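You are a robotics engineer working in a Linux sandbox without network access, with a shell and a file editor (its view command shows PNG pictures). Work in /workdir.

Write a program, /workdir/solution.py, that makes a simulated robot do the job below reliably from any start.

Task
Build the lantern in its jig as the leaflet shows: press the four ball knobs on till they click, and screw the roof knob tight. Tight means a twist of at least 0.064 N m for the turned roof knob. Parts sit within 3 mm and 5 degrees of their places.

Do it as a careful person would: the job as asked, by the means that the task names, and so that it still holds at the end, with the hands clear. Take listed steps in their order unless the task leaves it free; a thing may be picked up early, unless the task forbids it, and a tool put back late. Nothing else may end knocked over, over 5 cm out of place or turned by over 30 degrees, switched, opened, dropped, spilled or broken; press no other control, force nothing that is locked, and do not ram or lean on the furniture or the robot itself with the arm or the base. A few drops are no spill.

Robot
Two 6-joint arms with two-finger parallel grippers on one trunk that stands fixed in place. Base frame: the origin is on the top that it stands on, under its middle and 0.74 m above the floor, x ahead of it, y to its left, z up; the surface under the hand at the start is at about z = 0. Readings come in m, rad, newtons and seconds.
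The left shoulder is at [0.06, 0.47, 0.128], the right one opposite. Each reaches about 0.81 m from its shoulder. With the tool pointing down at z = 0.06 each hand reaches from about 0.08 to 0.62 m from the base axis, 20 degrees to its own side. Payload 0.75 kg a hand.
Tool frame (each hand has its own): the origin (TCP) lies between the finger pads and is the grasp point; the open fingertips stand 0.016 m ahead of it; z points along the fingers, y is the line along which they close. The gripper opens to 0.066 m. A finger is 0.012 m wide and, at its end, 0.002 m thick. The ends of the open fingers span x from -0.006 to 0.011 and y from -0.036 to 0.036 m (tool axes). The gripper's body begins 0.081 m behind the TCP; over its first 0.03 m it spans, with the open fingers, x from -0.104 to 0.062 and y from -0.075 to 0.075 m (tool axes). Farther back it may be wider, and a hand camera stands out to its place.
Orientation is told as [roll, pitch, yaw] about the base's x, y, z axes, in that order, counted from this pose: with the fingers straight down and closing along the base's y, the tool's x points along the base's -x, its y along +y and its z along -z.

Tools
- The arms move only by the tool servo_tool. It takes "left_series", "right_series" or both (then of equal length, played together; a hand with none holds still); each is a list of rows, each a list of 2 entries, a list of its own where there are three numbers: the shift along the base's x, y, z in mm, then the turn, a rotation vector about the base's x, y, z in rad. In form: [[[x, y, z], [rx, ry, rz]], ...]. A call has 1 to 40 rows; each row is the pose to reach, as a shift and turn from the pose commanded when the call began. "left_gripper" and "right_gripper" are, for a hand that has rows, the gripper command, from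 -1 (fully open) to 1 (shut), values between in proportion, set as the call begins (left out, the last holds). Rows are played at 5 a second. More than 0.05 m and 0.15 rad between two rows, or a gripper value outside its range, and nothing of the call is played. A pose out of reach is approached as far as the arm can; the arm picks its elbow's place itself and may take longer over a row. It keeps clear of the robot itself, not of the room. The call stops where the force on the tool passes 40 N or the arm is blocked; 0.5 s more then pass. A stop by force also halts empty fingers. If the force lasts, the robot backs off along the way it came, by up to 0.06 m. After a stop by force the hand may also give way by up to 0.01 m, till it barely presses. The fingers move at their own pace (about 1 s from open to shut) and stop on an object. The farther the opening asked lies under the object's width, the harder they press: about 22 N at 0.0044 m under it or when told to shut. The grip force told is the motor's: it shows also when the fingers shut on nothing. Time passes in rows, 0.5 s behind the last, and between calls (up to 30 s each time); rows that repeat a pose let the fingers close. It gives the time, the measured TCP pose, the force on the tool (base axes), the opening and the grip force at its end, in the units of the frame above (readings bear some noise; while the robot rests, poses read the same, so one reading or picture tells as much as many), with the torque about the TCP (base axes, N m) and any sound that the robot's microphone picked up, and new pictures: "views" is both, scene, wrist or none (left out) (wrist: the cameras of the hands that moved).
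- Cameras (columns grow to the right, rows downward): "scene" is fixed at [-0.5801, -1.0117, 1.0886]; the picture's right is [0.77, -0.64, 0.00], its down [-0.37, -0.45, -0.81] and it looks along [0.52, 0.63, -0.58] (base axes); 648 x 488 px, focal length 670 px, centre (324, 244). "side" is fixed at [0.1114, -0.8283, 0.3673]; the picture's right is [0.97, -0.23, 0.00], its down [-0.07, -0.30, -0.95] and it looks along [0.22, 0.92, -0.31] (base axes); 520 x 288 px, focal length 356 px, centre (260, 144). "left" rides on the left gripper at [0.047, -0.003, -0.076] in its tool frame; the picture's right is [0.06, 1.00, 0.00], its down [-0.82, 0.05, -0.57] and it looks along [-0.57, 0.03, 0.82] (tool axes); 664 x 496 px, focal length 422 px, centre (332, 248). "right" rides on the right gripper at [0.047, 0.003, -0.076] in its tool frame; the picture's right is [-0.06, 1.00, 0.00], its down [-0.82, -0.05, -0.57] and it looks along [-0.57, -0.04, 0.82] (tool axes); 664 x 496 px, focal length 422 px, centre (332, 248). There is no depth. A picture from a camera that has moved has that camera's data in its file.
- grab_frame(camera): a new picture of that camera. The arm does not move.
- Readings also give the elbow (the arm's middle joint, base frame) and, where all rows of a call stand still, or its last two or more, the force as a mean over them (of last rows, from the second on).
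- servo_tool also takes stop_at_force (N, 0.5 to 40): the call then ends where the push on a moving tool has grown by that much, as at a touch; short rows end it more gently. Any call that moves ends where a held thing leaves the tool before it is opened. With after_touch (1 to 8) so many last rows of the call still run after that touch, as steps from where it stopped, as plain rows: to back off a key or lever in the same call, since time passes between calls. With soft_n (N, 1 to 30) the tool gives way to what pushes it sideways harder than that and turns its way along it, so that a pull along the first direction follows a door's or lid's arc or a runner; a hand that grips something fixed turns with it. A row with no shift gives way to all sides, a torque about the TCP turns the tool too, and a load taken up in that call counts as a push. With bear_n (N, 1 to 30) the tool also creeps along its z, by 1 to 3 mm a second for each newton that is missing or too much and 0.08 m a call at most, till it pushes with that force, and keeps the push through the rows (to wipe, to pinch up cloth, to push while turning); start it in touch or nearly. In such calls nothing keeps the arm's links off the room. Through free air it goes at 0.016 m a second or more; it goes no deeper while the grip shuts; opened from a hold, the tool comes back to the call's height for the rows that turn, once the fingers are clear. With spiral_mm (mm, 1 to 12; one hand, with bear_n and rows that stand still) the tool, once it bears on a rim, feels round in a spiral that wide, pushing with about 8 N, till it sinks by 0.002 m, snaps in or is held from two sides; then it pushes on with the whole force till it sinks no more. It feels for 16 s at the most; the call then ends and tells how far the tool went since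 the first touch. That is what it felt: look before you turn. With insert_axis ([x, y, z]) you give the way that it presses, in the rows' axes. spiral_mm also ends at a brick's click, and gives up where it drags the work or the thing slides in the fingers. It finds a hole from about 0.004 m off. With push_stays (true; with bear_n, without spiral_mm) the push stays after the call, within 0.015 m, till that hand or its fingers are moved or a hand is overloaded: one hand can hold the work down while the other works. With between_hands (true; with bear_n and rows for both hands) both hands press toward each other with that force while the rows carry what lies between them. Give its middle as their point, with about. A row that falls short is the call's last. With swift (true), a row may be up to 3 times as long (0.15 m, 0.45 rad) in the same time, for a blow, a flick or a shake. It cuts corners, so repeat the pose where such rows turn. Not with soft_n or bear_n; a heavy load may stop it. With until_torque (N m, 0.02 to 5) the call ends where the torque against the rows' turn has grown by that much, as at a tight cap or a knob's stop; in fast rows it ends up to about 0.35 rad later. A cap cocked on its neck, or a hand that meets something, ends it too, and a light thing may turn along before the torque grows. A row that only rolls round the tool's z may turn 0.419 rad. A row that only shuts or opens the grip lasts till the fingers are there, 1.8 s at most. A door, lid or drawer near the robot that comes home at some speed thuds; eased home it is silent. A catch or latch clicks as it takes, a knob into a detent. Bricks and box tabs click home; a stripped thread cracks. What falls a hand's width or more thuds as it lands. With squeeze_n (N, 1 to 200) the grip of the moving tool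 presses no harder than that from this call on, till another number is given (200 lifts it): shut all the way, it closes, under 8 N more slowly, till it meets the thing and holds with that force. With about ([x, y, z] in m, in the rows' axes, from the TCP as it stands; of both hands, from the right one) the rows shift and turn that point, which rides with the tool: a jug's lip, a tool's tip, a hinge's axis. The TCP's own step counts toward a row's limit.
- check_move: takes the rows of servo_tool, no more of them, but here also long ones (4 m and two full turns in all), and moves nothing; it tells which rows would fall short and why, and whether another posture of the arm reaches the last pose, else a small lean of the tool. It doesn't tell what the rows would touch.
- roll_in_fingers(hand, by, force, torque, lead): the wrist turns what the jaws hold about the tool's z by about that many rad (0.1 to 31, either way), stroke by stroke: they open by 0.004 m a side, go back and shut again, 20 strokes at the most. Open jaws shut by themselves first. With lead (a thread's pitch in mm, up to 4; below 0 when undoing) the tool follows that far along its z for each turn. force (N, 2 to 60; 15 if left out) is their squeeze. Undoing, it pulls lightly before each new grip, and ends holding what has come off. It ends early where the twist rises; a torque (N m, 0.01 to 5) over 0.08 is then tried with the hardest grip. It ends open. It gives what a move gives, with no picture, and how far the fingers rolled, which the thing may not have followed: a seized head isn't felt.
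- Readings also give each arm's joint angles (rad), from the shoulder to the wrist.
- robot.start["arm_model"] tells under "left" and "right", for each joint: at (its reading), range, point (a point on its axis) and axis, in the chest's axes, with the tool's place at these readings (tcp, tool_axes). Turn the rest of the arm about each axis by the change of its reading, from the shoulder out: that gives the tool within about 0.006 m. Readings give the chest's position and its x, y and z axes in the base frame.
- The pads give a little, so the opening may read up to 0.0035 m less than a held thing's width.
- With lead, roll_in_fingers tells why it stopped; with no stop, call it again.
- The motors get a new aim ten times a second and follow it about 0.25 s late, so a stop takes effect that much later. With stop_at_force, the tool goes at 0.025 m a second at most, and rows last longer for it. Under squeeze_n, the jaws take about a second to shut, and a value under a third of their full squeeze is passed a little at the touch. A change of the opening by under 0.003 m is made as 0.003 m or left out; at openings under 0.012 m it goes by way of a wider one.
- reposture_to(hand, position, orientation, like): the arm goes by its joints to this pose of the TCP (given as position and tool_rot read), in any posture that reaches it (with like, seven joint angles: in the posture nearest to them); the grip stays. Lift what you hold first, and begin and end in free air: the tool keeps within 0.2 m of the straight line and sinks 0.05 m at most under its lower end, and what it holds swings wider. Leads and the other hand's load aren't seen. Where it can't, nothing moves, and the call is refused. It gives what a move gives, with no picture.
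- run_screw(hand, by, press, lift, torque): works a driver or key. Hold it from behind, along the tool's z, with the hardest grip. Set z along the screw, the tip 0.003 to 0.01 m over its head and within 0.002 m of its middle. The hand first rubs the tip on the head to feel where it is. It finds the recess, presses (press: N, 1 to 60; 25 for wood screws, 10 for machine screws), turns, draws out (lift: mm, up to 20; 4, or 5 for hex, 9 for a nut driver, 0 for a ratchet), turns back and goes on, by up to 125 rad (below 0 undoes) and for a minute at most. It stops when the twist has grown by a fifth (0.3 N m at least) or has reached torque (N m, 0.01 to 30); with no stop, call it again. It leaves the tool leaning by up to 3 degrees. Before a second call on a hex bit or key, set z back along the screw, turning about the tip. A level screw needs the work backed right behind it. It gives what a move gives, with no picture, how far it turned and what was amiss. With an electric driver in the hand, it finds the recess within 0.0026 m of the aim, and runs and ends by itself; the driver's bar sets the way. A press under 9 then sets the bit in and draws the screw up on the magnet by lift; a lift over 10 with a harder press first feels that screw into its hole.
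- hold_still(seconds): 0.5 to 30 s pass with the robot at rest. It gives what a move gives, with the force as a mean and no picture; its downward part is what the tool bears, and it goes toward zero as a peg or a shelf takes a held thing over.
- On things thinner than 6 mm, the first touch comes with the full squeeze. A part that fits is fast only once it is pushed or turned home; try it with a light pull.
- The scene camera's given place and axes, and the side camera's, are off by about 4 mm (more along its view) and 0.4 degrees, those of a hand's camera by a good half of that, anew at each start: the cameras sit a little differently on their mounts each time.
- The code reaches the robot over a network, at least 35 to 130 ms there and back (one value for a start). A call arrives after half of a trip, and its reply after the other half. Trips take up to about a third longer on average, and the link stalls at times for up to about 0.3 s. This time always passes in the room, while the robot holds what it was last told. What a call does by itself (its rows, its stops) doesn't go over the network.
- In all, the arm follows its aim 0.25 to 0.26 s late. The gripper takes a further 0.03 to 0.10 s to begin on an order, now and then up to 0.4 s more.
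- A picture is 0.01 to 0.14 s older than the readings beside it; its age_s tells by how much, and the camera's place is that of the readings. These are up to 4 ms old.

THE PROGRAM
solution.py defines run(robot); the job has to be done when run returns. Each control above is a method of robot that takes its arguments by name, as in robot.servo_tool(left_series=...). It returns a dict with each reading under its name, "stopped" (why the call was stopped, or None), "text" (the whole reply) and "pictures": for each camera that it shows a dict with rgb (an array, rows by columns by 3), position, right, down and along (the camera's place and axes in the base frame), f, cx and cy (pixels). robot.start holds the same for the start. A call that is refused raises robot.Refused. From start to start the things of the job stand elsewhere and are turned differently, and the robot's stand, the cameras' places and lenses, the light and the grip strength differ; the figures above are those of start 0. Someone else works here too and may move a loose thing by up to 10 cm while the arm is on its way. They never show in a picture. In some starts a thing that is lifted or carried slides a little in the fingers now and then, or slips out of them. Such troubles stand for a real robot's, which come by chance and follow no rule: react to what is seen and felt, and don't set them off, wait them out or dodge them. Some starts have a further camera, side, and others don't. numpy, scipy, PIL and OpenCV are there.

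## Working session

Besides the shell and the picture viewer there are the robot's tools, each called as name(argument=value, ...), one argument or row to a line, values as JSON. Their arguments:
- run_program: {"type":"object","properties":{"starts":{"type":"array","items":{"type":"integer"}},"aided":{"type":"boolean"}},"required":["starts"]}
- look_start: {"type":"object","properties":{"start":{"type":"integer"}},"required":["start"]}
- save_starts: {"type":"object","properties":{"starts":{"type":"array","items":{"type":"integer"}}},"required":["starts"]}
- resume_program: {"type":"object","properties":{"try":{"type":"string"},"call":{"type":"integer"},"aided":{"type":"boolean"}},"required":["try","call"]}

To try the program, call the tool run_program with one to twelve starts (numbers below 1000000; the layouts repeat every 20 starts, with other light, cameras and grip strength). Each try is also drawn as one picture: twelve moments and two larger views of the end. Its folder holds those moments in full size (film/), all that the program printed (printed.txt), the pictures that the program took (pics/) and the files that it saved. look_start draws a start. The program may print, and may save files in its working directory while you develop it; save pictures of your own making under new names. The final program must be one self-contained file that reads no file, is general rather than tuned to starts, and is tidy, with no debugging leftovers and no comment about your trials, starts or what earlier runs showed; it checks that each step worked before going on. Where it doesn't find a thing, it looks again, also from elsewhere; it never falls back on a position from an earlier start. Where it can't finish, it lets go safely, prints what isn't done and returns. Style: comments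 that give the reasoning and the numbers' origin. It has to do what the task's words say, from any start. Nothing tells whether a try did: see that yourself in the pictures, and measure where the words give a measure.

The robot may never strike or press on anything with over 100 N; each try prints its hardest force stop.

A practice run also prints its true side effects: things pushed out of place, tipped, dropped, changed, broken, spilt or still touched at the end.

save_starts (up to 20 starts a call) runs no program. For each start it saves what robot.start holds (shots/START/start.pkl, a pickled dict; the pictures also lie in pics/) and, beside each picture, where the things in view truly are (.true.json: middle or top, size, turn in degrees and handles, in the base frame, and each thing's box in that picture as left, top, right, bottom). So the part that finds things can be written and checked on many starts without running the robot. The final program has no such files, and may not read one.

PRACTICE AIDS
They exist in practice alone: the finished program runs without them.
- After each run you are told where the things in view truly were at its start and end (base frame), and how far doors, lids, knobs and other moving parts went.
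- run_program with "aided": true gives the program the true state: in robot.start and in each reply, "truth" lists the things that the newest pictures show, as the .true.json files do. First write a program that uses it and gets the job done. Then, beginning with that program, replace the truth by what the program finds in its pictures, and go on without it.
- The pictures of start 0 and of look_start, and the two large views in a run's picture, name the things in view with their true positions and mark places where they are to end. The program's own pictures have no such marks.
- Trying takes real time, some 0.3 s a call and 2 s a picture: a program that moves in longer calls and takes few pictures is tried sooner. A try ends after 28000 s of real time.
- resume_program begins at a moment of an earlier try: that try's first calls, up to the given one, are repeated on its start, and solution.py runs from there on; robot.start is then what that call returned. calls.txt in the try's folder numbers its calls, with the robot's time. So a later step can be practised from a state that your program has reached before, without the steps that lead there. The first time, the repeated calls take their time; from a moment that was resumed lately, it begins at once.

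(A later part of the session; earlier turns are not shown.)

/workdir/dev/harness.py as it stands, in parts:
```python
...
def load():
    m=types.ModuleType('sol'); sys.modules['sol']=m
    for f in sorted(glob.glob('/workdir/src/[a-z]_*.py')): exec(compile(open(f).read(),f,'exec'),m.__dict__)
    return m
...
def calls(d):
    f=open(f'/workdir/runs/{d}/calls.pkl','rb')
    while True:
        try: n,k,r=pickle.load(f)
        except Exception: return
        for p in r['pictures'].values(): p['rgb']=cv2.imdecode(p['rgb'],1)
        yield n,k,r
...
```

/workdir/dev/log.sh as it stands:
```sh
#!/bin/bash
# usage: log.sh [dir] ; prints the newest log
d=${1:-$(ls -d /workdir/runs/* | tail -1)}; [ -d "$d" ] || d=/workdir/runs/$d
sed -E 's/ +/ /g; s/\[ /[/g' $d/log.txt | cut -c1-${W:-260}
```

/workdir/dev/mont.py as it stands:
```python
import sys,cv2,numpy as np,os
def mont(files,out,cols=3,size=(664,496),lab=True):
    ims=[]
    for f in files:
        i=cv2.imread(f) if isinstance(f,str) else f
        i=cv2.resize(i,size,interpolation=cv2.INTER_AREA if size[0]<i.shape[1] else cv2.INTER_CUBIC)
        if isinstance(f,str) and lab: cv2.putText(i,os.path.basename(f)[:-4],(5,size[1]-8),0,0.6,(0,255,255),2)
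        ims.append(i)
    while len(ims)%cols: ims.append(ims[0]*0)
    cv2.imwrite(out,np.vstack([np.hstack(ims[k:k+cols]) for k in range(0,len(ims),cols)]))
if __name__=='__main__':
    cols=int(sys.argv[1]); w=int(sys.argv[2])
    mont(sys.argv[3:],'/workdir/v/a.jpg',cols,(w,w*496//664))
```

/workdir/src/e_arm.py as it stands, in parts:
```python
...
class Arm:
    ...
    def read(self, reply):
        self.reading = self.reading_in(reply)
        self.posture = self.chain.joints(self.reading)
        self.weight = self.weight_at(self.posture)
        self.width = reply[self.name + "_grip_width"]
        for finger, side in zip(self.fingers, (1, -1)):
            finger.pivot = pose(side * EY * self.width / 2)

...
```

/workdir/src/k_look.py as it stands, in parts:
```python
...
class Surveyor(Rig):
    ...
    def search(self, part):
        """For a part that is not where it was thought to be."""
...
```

```bash
cd /workdir; cat > dev/an7.py <<'E'
import sys,pickle,glob,re,numpy as np
np.set_printoptions(suppress=True,precision=1,linewidth=200)
def raw(d):
    f=open(f'{d}/calls.pkl','rb')
    while True:
        try: n,k,r=pickle.load(f)
        except Exception: return
        r.pop('pictures',None); yield n,k,r
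if __name__=='__main__':
  for d in sorted(glob.glob('runs/%s_start*'%sys.argv[1])):
    C=list(raw(d)); L=open(d+'/log.txt').read().splitlines()
    out=[];cur=None
    for l in L:
        m=re.match(r'(\d+)/\d+ FETCH ball knob (\w+) lean (\S+)',l)
        if m: cur=[m[2][0]+m[3]];h=m[2];out.append(cur)
        elif 'FETCH' in l: cur=None
        m=re.match(r'(\d+)/\d+ +lowered (\d+)',l)
        if m and cur is not None:
            r=C[int(m[1])][2]; cur.append('%.0f%s'%(r[h+'_wrist_force'][2],'*' if r.get('heard') else '')); g=r[h+'_grip_force']
    print(d[-2:],'grip %.0f'%g,' | '.join(' '.join(c[:5]) for c in out))
E
python3 dev/an7.py 017
```

```text
40 grip 23 r40 7 11 14 16 | l20 8 13* | r30 7 13 14 16 | r-25 8 16 14* | r15 11 14 18 17*
41 grip 33 r-35 10 12* | l20 | l-15 9 13 14* | r-25 9 10* | r15 9 10*
42 grip 24 r-25 10 13 16 19 | r25 9 12* | l-25 12 10 16* | l-15 9 14 13 16 | r-15 7 11 12*
43 grip 25 r30 7 9 13 16* | l25 8 15 14* | r20 8 11 12* | l5 8 11 13 14 | l10 10 13 16 17 | l10 11 13 14 20*
44 grip 24 r-35 12 11 14 18 | l25 10 18* | r-25 12 10 15 17 | l20 12 14 17* | r-20 12 15 16 16 | r20 12 15* | r10 11 14 15*
45 grip 33 r-30 10 14 16* | r20 11 12 12* | r10 12 16 16* | r-5 9 12 16*
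46 grip 30 r35 12 14* | r-25 11 10 17 18* | l20 11 12 16 15* | l20 7 10 17 15 | l10 13 13 18 19 | l10 11 13 16 20 | l10 14 16*
47 grip 33 r40 8 11* | r30 9 14 16* | r-25 11 15 16* | r15 9 14*
49 grip 33 
52 grip 33 r-35 10 13* | r25 | l20 9 12* | l10 10 15* | l-5 10 16 18*
53 grip 33 r-30 8 12 14* | r-25 6 10 15* | r15 8 15 14* | r10 12 12 12 14*
55 grip 33 r40 11 14* | r-30 9 13* | r-20 14 12* | l-15 6 13 14*
```

```bash
cd /workdir; grep -H "STOPPED" runs/*/log.txt | cut -c1-230; cat runs/*/log.txt | grep -c gripped; W=200 dev/log.sh 017_start49 | grep -A12 "FETCH candle"
```

```text
runs/017_start40/log.txt:774/1722 STOPPED stopped in row 24 (left hand): the held thing left the tool; the commanded pose is now the measured one
runs/017_start41/log.txt:685/1513 STOPPED stopped in row 7 (left hand): the held thing left the tool; the commanded pose is now the measured one
runs/017_start41/log.txt:771/1760 STOPPED stopped in row 23 (left hand): the held thing left the tool; the commanded pose is now the measured one
runs/017_start44/log.txt:811/1786 STOPPED stopped in row 24 (right hand): the held thing left the tool; the commanded pose is now the measured one
runs/017_start45/log.txt:702/1643 STOPPED stopped in row 20 (right hand): the held thing left the tool; the commanded pose is now the measured one
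runs/017_start49/log.txt:29/72 STOPPED stopped in row 7 (right hand): the held thing left the tool; the commanded pose is now the measured one
runs/017_start52/log.txt:672/1599 STOPPED stopped in row 20 (left hand): the held thing left the tool; the commanded pose is now the measured one
runs/017_start53/log.txt:705/1622 STOPPED stopped in row 25 (right hand): the held thing left the tool; the commanded pose is now the measured one
runs/017_start55/log.txt:411/884 STOPPED stopped in row 8 (left hand): the held thing left the tool; the commanded pose is now the measured one
runs/017_start55/log.txt:819/1921 STOPPED stopped in row 14 (left hand): the held thing left the tool; the commanded pose is now the measured one
322
18/48 FETCH candle right lean 15 cost 0.3 [0.0 0.0 42.0] [502.3 -132.9] [321.7 -43.9]
20/56 locate candle [78] [64] marks [0] by [-0.7 -0.5 0.0 0.0 0.0 -0.0]
23/60 settle 2 [1.4 0.0 2.2 -0.2 0.6 -0.1]
25/63 locate candle [67] [69] marks [0] by [0.2 0.1 0.0 0.0 0.0 -0.0]
25/63 settle 0 [0.3 -0.2 0.5 -0.4 0.1 0.2]
26/66 gripped 46.9 [-0.2 0.2 1.6 0.3 0.0 -0.2]
29/72 STOPPED stopped in row 7 (right hand): the held thing left the tool; the commanded pose is now the measured one
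29/72 TEXT ['stopped in row 7 (right hand): the held thing left the tool; the commanded pose is now the measured one']
29/72 MISHAP the right arm stopped: stopped in row 7 (right hand): the held thing left the tool; the commanded pose is now the measured one
32/79 SEARCH candle
82/218 survey 23
82/218 clutter 0
82/218 FAIL 2 Trouble('a candle is nowhere to be seen') ['build_next:346', 'set_in:234', 'recover:265', 'search:137']
```

```bash
cd /workdir; cat > dev/an8.py <<'E'
from an7 import *
for d,a,b,h in (('runs/017_start49',25,32,'right'),('runs/017_start55',408,413,'left')):
    for i,(n,k,r) in enumerate(raw(d)):
        if a<=i<=b: print(i,'%.1f'%r['clock'],np.array(r[h+'_position'])*1e3,'%.1f'%(r[h+'_grip_width']*1e3),r[h+'_grip_force'],len(k.get(h+'_series',[])),np.array(k[h+'_series'][-1][0]) if h+'_series' in k else '',r.get('heard'))
E
python3 dev/an8.py; W=170 dev/log.sh 017_start55 | grep -A14 "FETCH frame" | head -24; grep -h "measure" runs/01[4-7]*/log.txt | python3 -c "
import sys,re,numpy as np
for l in sys.stdin:
    m=re.search(r'hand \[(.*)\]',l)
    if m:
        v=np.array(m[1].split(),float)
        if abs(v[:3]).max()>3.5 or abs(v[3:]).max()>5: print(l.split('[')[0],v)
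" | awk '{k=$3; if(k!=p) print; p=k}' | head -20
```

```text
25 63.0 [ 500.9 -131.7   53.5] 66.0 0.0 1 [0. 0. 0.] None
26 66.1 [ 501.1 -131.6   55.6] 46.9 22.9 9 [0. 0. 0.] None
27 68.3 [ 501.5 -130.4   85.5] 46.9 23.2 8 [-0.1  0.2 38.1] None
28 69.9 [ 501.  -129.4  118.4] 46.9 23.0 5 [-0.5  0.5 35. ] None
29 72.2 [331.  -41.1 111.1] 0.0 16.9 9 [-179.7   89.5  -17.2] None
30 73.6 [331.1 -41.1 111. ] 0.0 17.3 4 [0. 0. 0.] None
31 76.4 [331.  -41.2 110.9] 58.1 0.0 8 [0. 0. 0.] None
32 78.8 [323.5 -54.3 153.9] 58.1 0.1 8 [ -7.9 -13.   46.4] None
408 877.5 [ 245.7 -131.4   29.7] 55.5 0.1 6 [  0.3 -10.1 -20. ] None
409 878.3 [ 245.8 -131.4   29.7] 55.5 0.1 1 [0. 0. 0.] None
410 881.0 [ 246.1 -131.3   30.1] 34.2 32.7 8 [0. 0. 0.] None
411 883.5 [ 247.  -131.5   60.8] 0.0 25.6 8 [ 0.2  0.2 38. ] None
412 885.0 [ 247.  -131.4   60.6] 0.0 25.7 4 [0. 0. 0.] None
413 888.0 [ 246.9 -131.    60.3] 45.4 0.2 7 [0. 0. 0.] None
399/853 FETCH frame left lean 25 cost 0.7 [0.0 -57.5 6.8] [298.1 -143.1] [318.1 57.1]
405/872 locate frame [97] [92] marks [0] by [-0.1 0.0 0.0 -0.0 0.0 0.0]
407/876 settle 1 [0.2 -0.3 -0.9 0.2 -0.1 0.1]
409/878 locate frame [97] [77] marks [0] by [-0.1 -0.0 -0.1 -0.2 -0.0 0.1]
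409/878 settle 0 [0.2 0.1 -0.7 -0.3 -0.1 0.2]
410/881 gripped 34.2 [0.2 -0.1 1.1 0.4 0.1 -0.0]
411/884 STOPPED stopped in row 8 (left hand): the held thing left the tool; the commanded pose is now the measured one
411/884 TEXT ['stopped in row 8 (left hand): the held thing left the tool; the commanded pose is now the measured one']
411/884 MISHAP the left arm stopped: stopped in row 8 (left hand): the held thing left the tool; the commanded pose is now the measured one
414/890 SEARCH frame
416/896 locate frame [94] [268] marks [85] by [-1.8 1.7 0.1 0.0 -0.1 0.4]
416/896 FETCH frame left lean 25 cost 0.7 [0.0 -57.5 6.8] [296.2 -141.4] [318.1 57.0]
418/898 locate frame [97] [92] marks [0] by [-0.0 -0.0 0.0 0.1 0.1 -0.0]
422/904 settle 3 [0.3 0.5 -1.4 -0.3 0.3 -0.2]
424/907 locate frame [95] [77] marks [0] by [-0.1 -0.0 -0.0 -0.1 -0.1 0.0]
430/914 settle 6 [0.1 -2.3 3.9 -0.7 -0.2 -0.3]
431/917 gripped 34.2 [8.9 3.8 -2.1 0.6 -0.2 1.1]
438/937 measure frame [81 81 81] [231, 64] marks [84, 78] by [0.2 -0.2 0.7 0.2 0.1 -0.8] hand [0.2 0.0 -1.3 0.5 0.1 0.7]
439/939 settle 1 [0.7 -0.2 -1.0 -0.0 0.0 0.0]
444/953 measure frame [80 80 80] [226, 64] marks [78, 81] by [-0.0 0.0 -0.0 -0.0 0.0 -0.0] hand [0.2 0.0 -1.3 0.5 0.1 0.6]
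447/958 settle 3 [-0.4 0.0 -0.1 0.2 0.1 -0.1]
448/958 peck 4.0 [0.7 0.1 -4.1] [0.1 16.5 -2.1 2.1 3.6 -2.6]
449/960 peck 7.0 [0.8 -0.1 -4.6] [0.0 17.6 -1.8 1.9 2.2 -2.2]
450/961 peck 10.0 [0.9 -0.7 -9.5] [0.3 28.1 -2.3 -0.3 2.0 -0.6]Traceback (most recent call last):
  File "<string>", line 6, in <module>
    v=np.array(m[1].split(),float)
ValueError: could not convert string to float: '0.7]'
```

```bash
cd /workdir; cat > dev/an8.py <<'E'
from an7 import *
for d,a,b,h in (('runs/017_start55',409,433,'left'),):
    c=None
    for i,(n,k,r) in enumerate(raw(d)):
        if c is None: c=np.array(r[h+'_position'])*1e3
        if h+'_series' in k: c=c+k[h+'_series'][-1][0]
        if a<=i<=b: print(i,'%.1f'%r['clock'],np.array(r[h+'_position'])*1e3,'%.1f'%(r[h+'_grip_width']*1e3),len(k.get(h+'_series',[])),np.array(k[h+'_series'][-1][0]) if h+'_series' in k else '','lag',c-np.array(r[h+'_position'])*1e3,r[h+'_wrist_force'])
E
python3 dev/an8.py; ls runs/017_start55/o | grep -E "^04(09|16|24)"; python3 dev/mont.py 2 560 runs/017_start55/o/0409* runs/017_start55/o/0424*
```

```text
409 878.3 [ 245.8 -131.4   29.7] 55.5 1 [0. 0. 0.] lag [ 1.4 -3.5  7.5] [-3.9, 10.6, -0.4]
410 881.0 [ 246.1 -131.3   30.1] 34.2 8 [0. 0. 0.] lag [ 1.1 -3.6  7.1] [-2.2, 5.3, 0.5]
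411 883.5 [ 247.  -131.5   60.8] 0.0 8 [ 0.2  0.2 38. ] lag [ 0.4 -3.2 14.5] [2.3, -8.7, 1.6]
412 885.0 [ 247.  -131.4   60.6] 0.0 4 [0. 0. 0.] lag [ 0.4 -3.3 14.7] [3.5, -7.9, 1.2]
413 888.0 [ 246.9 -131.    60.3] 45.4 7 [0. 0. 0.] lag [ 0.5 -3.7 15. ] [0.5, 0.8, 0.4]
414 890.3 [ 246.9 -108.7   93.5] 45.4 8 [-0.6 23.1 41.7] lag [-0.1 -2.9 23.4] [5.8, -15.7, 1.0]
415 894.8 [ 246.8 -108.5   94.3] 45.4 0  lag [-0.  -3.1 22.6] [5.2, -12.0, 0.4]
416 895.7 [ 246.8 -108.5   94.5] 45.4 0  lag [-0.  -3.1 22.4] [4.0, -12.1, 0.2]
417 897.5 [ 243.1 -104.9   63.4] 55.4 5 [ -3.    1.1 -32. ] lag [ 0.6 -5.6 21.6] [1.1, -2.9, -2.8]
418 898.4 [ 243.2 -105.    63.6] 55.4 1 [0. 0. 0.] lag [ 0.5 -5.5 21.4] [1.7, -3.3, -1.8]
419 900.1 [ 243.2 -123.4   57.1] 55.4 5 [  0.7 -15.5 -14.7] lag [ 1.2 -2.6 13.2] [-0.4, 1.2, 0.9]
420 901.3 [ 243.5 -121.    54.4] 55.4 3 [-0.1 -0.1  0.1] lag [ 0.8 -5.1 16. ] [-3.0, 8.2, -2.0]
421 902.6 [ 244.2 -121.9   55.5] 55.4 3 [-0.3  0.3 -3. ] lag [-0.1 -3.9 11.9] [-5.5, 12.4, -0.6]
422 904.2 [ 243.5 -120.9   50.5] 55.4 5 [-0.   1.4 -4. ] lag [ 0.5 -3.5 12.9] [-2.0, 5.7, -0.7]
423 906.0 [ 242.8 -130.4   31. ] 55.4 6 [  0.3  -9.7 -19.5] lag [ 1.5 -3.7 12.9] [2.7, -7.4, 0.2]
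424 906.9 [ 242.8 -130.3   30.9] 55.4 1 [0. 0. 0.] lag [ 1.5 -3.8 13. ] [2.9, -7.2, 2.4]
425 908.2 [ 243.  -129.2   31.4] 55.4 3 [-0.4  0.  -0.2] lag [ 0.9 -4.9 12.4] [-4.4, 12.9, 0.5]
426 909.4 [ 243.5 -130.4   31.7] 55.4 3 [-0.1 -0.  -1.3] lag [ 0.4 -3.7 10.8] [-5.6, 13.8, 0.4]
427 910.7 [ 243.1 -129.9   27.9] 55.4 3 [-0.1 -0.  -0.5] lag [ 0.7 -4.2 14.1] [-1.1, 2.4, 1.6]
428 911.9 [ 244.1 -131.1   30.1] 55.4 3 [-0.  -0.1  0.6] lag [-0.4 -3.1 12.5] [3.2, -6.7, 1.2]
429 913.2 [ 243.9 -130.7   31.5] 55.4 3 [ 0.2  0.2 -0.5] lag [-0.  -3.3 10.6] [0.3, -0.4, 1.6]
430 914.5 [ 243.4 -127.7   25.2] 55.4 3 [ 0.  -0.1  0.5] lag [ 0.5 -6.4 17.4] [-2.5, 7.6, -2.0]
431 917.1 [ 252.4 -126.1   26.9] 34.2 8 [0. 0. 0.] lag [-8.5 -8.  15.7] [4.1, -4.5, 0.3]
432 919.4 [ 251.8 -125.    54.1] 34.2 8 [ 9.1  2.6 37.4] lag [ 1.2 -6.5 25.9] [0.5, 0.3, -5.2]
433 922.4 [   7.2 -164.5  206.6] 34.2 11 [-245.2  -34.8  153.9] lag [ 0.6 -1.8 27.3] [-0.1, 1.0, -5.5]
0409_l_locate.jpg
0416_r_locate.jpg
0424_l_locate.jpg
```

View /workdir/v/a.jpg

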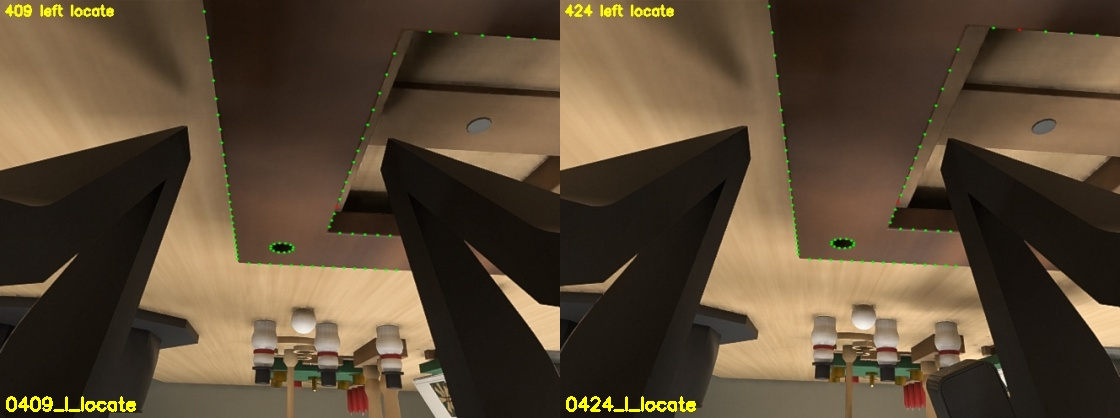

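```bash
cd /workdir; cat > dev/an9.py <<'E'
from an7 import *
import json
for n in sys.argv[2:]:
    d='runs/%s_start%s'%(sys.argv[1],n); L=open(d+'/log.txt').read()
    k0=int(re.search(r'(\d+)/\d+ STROKES',L)[1]); print(n,re.search('STROKES.*',L)[0])
    T=[(i,r['truth']) for i,(nm,k,r) in enumerate(raw(d)) if r.get('truth') and (nm=='grab_frame' or i==0)]
    B=np.array([t for t in T[0][1] if 'base' in t['name']][0]['middle'][:2])
    for i,t in (T[1],T[len(T)//2+1],T[-1]):
        print(' ',i,' '.join('%s(%.0f,%.0f,%.0f)'%(x['name'].split()[-1][:5] if not x['name'][-1].isdigit() else x['name'][:4],*((np.array(x['middle'][:2])-B)*1e3),(x['yaw']+45)%90-45) for x in t if re.search('base|post|frame|roof',x['name']) and 'rack' not in x['name'] and 'middle' in x and abs(np.array(x['middle'][:2])-B).max()<.1))
print(T[-1][1][0])
E
python3 dev/an9.py 017 42 43 46 47; grep -h STROKES runs/017*/log.txt
```

```text
42 STROKES left lean 35 span 144
606/1254 STROKES left lean 35 span 152
595/1268 STROKES left lean 30 span 148
630/1240 STROKES left lean 35 span 144
599/1236 STROKES left lean 0 span 270
661/1332 STROKES right lean 25 span 172
582/1194 STROKES right lean 0 span 270
624/1269 STROKES left lean 0 span 270
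554/1119 STROKES left lean 35 span 152
569/1207 STROKES left lean 0 span 270
550/1154 STROKES right lean 20 span 176
683/1460 STROKES left lean 0 span 270Traceback (most recent call last):
  File "/workdir/dev/an9.py", line 7, in <module>
    B=np.array([t for t in T[0][1] if 'base' in t['name']][0]['middle'][:2])
               ~~~~~~~~~~~~~~~~~~~~~~~~~~~~~~~~~~~~~~~~~~~^^^
IndexError: list index out of range
```

```bash
cd /workdir; python3 - <<'E'
import sys; sys.path.insert(0,'dev')
from an7 import *
C=[r for n,k,r in raw('runs/017_start47') if r.get('truth') and n=='grab_frame']
print([t['name'] for t in C[-1]['truth']]); print([t for t in C[-1]['truth'] if 'roof' in t['name']])
E
grep -n "BB" dev/lib.py | head -3
```

```text
['corner post', 'cross panel', 'corner post', 'cross panel', 'corner post', 'cross panel', 'corner post', 'cross panel', 'pillar candle', 'square top frame', 'tin roof', 'ball knob', 'ball knob', 'ball knob', 'ball knob', 'turned roof knob']
[{'name': 'tin roof', 'centre': [0.318, 0.011, 0.183], 'size': [0.092, 0.092, 0.069], 'yaw': -3.0, 'tilt': 1, 'foot_top_z': [0.148, 0.219]}, {'name': 'turned roof knob', 'centre': [0.317, 0.011, 0.231], 'size': [0.028, 0.028, 0.043], 'yaw': -38.0, 'tilt': 1, 'foot_top_z': [0.209, 0.253]}]
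7:BB={s:(320,10) for s in range(20)}; BB.update({3:(320,60),15:(320,60),5:(270,-40),6:(270,110),12:(270,110)}); BB.update({s:(320,-40) for s in (4,8,9,13,19)})
```

```bash
cd /workdir; cat > dev/an9.py <<'E'
from an7 import *
BB={s:(320,10) for s in range(20)}; BB.update({3:(320,60),15:(320,60),5:(270,-40),6:(270,110),12:(270,110)}); BB.update({s:(320,-40) for s in (4,8,9,13,19)})
def brief(t,B): return ' '.join('%s(%.0f,%.0f,%.0f)'%(x['name'].split()[-1][:2],*(np.array(x['centre'][:2])*1e3-B),(x['yaw']+45)%90-45) for x in t if re.search('post|frame|tin|panel',x['name']))
if __name__=='__main__':
  for n in sys.argv[2:]:
    d='runs/%s_start%s'%(sys.argv[1],n)
    T=[(i,r['truth']) for i,(nm,k,r) in enumerate(raw(d)) if r.get('truth') and nm=='grab_frame']
    for i,t in (T[0],T[-8],T[-1]): print(n,i,brief(t,BB[int(n)%20]))
E
python3 dev/an9.py 017 42 43 46 47
```

```text
42 640 po(56,-56,0) pa(-57,1,0) po(-56,56,0) pa(0,56,0) po(56,56,1) pa(56,0,0) po(-56,-56,-1) pa(0,-56,0) fr(0,0,0) ro(0,0,-2)
42 762 po(56,-57,0) pa(-56,0,0) po(-56,56,1) pa(1,56,-1) po(56,55,1) pa(56,-1,0) po(-56,-56,0) pa(-1,-56,-1) fr(0,0,-1) ro(0,0,-2)
42 818 po(55,-58,-1) pa(-56,2,-2) po(-54,57,-2) pa(2,56,-2) po(58,54,-1) pa(56,-2,-1) po(-57,-55,-1) pa(-1,-56,-2) fr(0,0,-2) ro(0,0,-3)
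43 613 po(56,57,0) pa(-56,1,0) po(-56,57,0) pa(0,57,0) po(-56,-55,0) pa(56,1,0) po(56,-55,0) pa(-1,-56,0) fr(0,2,0) ro(0,2,-2)
43 670 po(56,56,0) pa(-56,1,-1) po(-56,56,0) pa(0,56,-1) po(-57,-56,0) pa(56,0,-1) po(55,-56,0) pa(-1,-56,-1) fr(-1,0,-1) ro(-1,0,-2)
43 712 po(58,54,-2) pa(-56,3,-3) po(-54,58,-2) pa(3,56,-3) po(-58,-54,-2) pa(56,-3,-3) po(54,-58,-2) pa(-3,-56,-3) fr(0,0,-3) ro(0,0,-4)
46 634 po(56,57,0) pa(-1,57,0) po(-57,57,0) pa(-56,1,0) po(-57,-55,0) pa(56,0,0) po(55,-55,1) pa(0,-55,0) fr(-1,2,0) ro(-1,2,-1)
46 694 po(56,55,0) pa(1,56,-1) po(-56,56,0) pa(-56,1,-1) po(-57,-56,0) pa(56,-1,-1) po(55,-57,0) pa(-1,-56,-1) fr(0,0,-1) ro(0,0,-3)
46 738 po(58,54,-2) pa(2,56,-2) po(-54,59,-2) pa(-56,3,-2) po(-58,-53,-2) pa(56,-2,-2) po(54,-58,-2) pa(-3,-56,-2) fr(0,1,-3) ro(0,1,-4)
47 568 po(56,-56,0) pa(-57,0,0) po(-56,56,-1) pa(0,56,0) po(56,56,0) pa(56,-1,0) po(-56,-56,0) pa(0,-56,0) fr(0,0,-1) ro(0,0,-2)
47 703 po(56,-56,-1) pa(-56,1,0) po(-56,57,0) pa(1,57,-1) po(56,56,0) pa(56,0,-1) po(-57,-55,0) pa(-1,-55,-1) fr(0,2,-1) ro(0,2,-2)
47 760 po(53,-58,-2) pa(-57,3,-2) po(-55,58,-2) pa(2,56,-2) po(57,54,-2) pa(56,-2,-2) po(-59,-54,-2) pa(-3,-56,-2) fr(-2,0,-2) ro(-2,1,-3)
```

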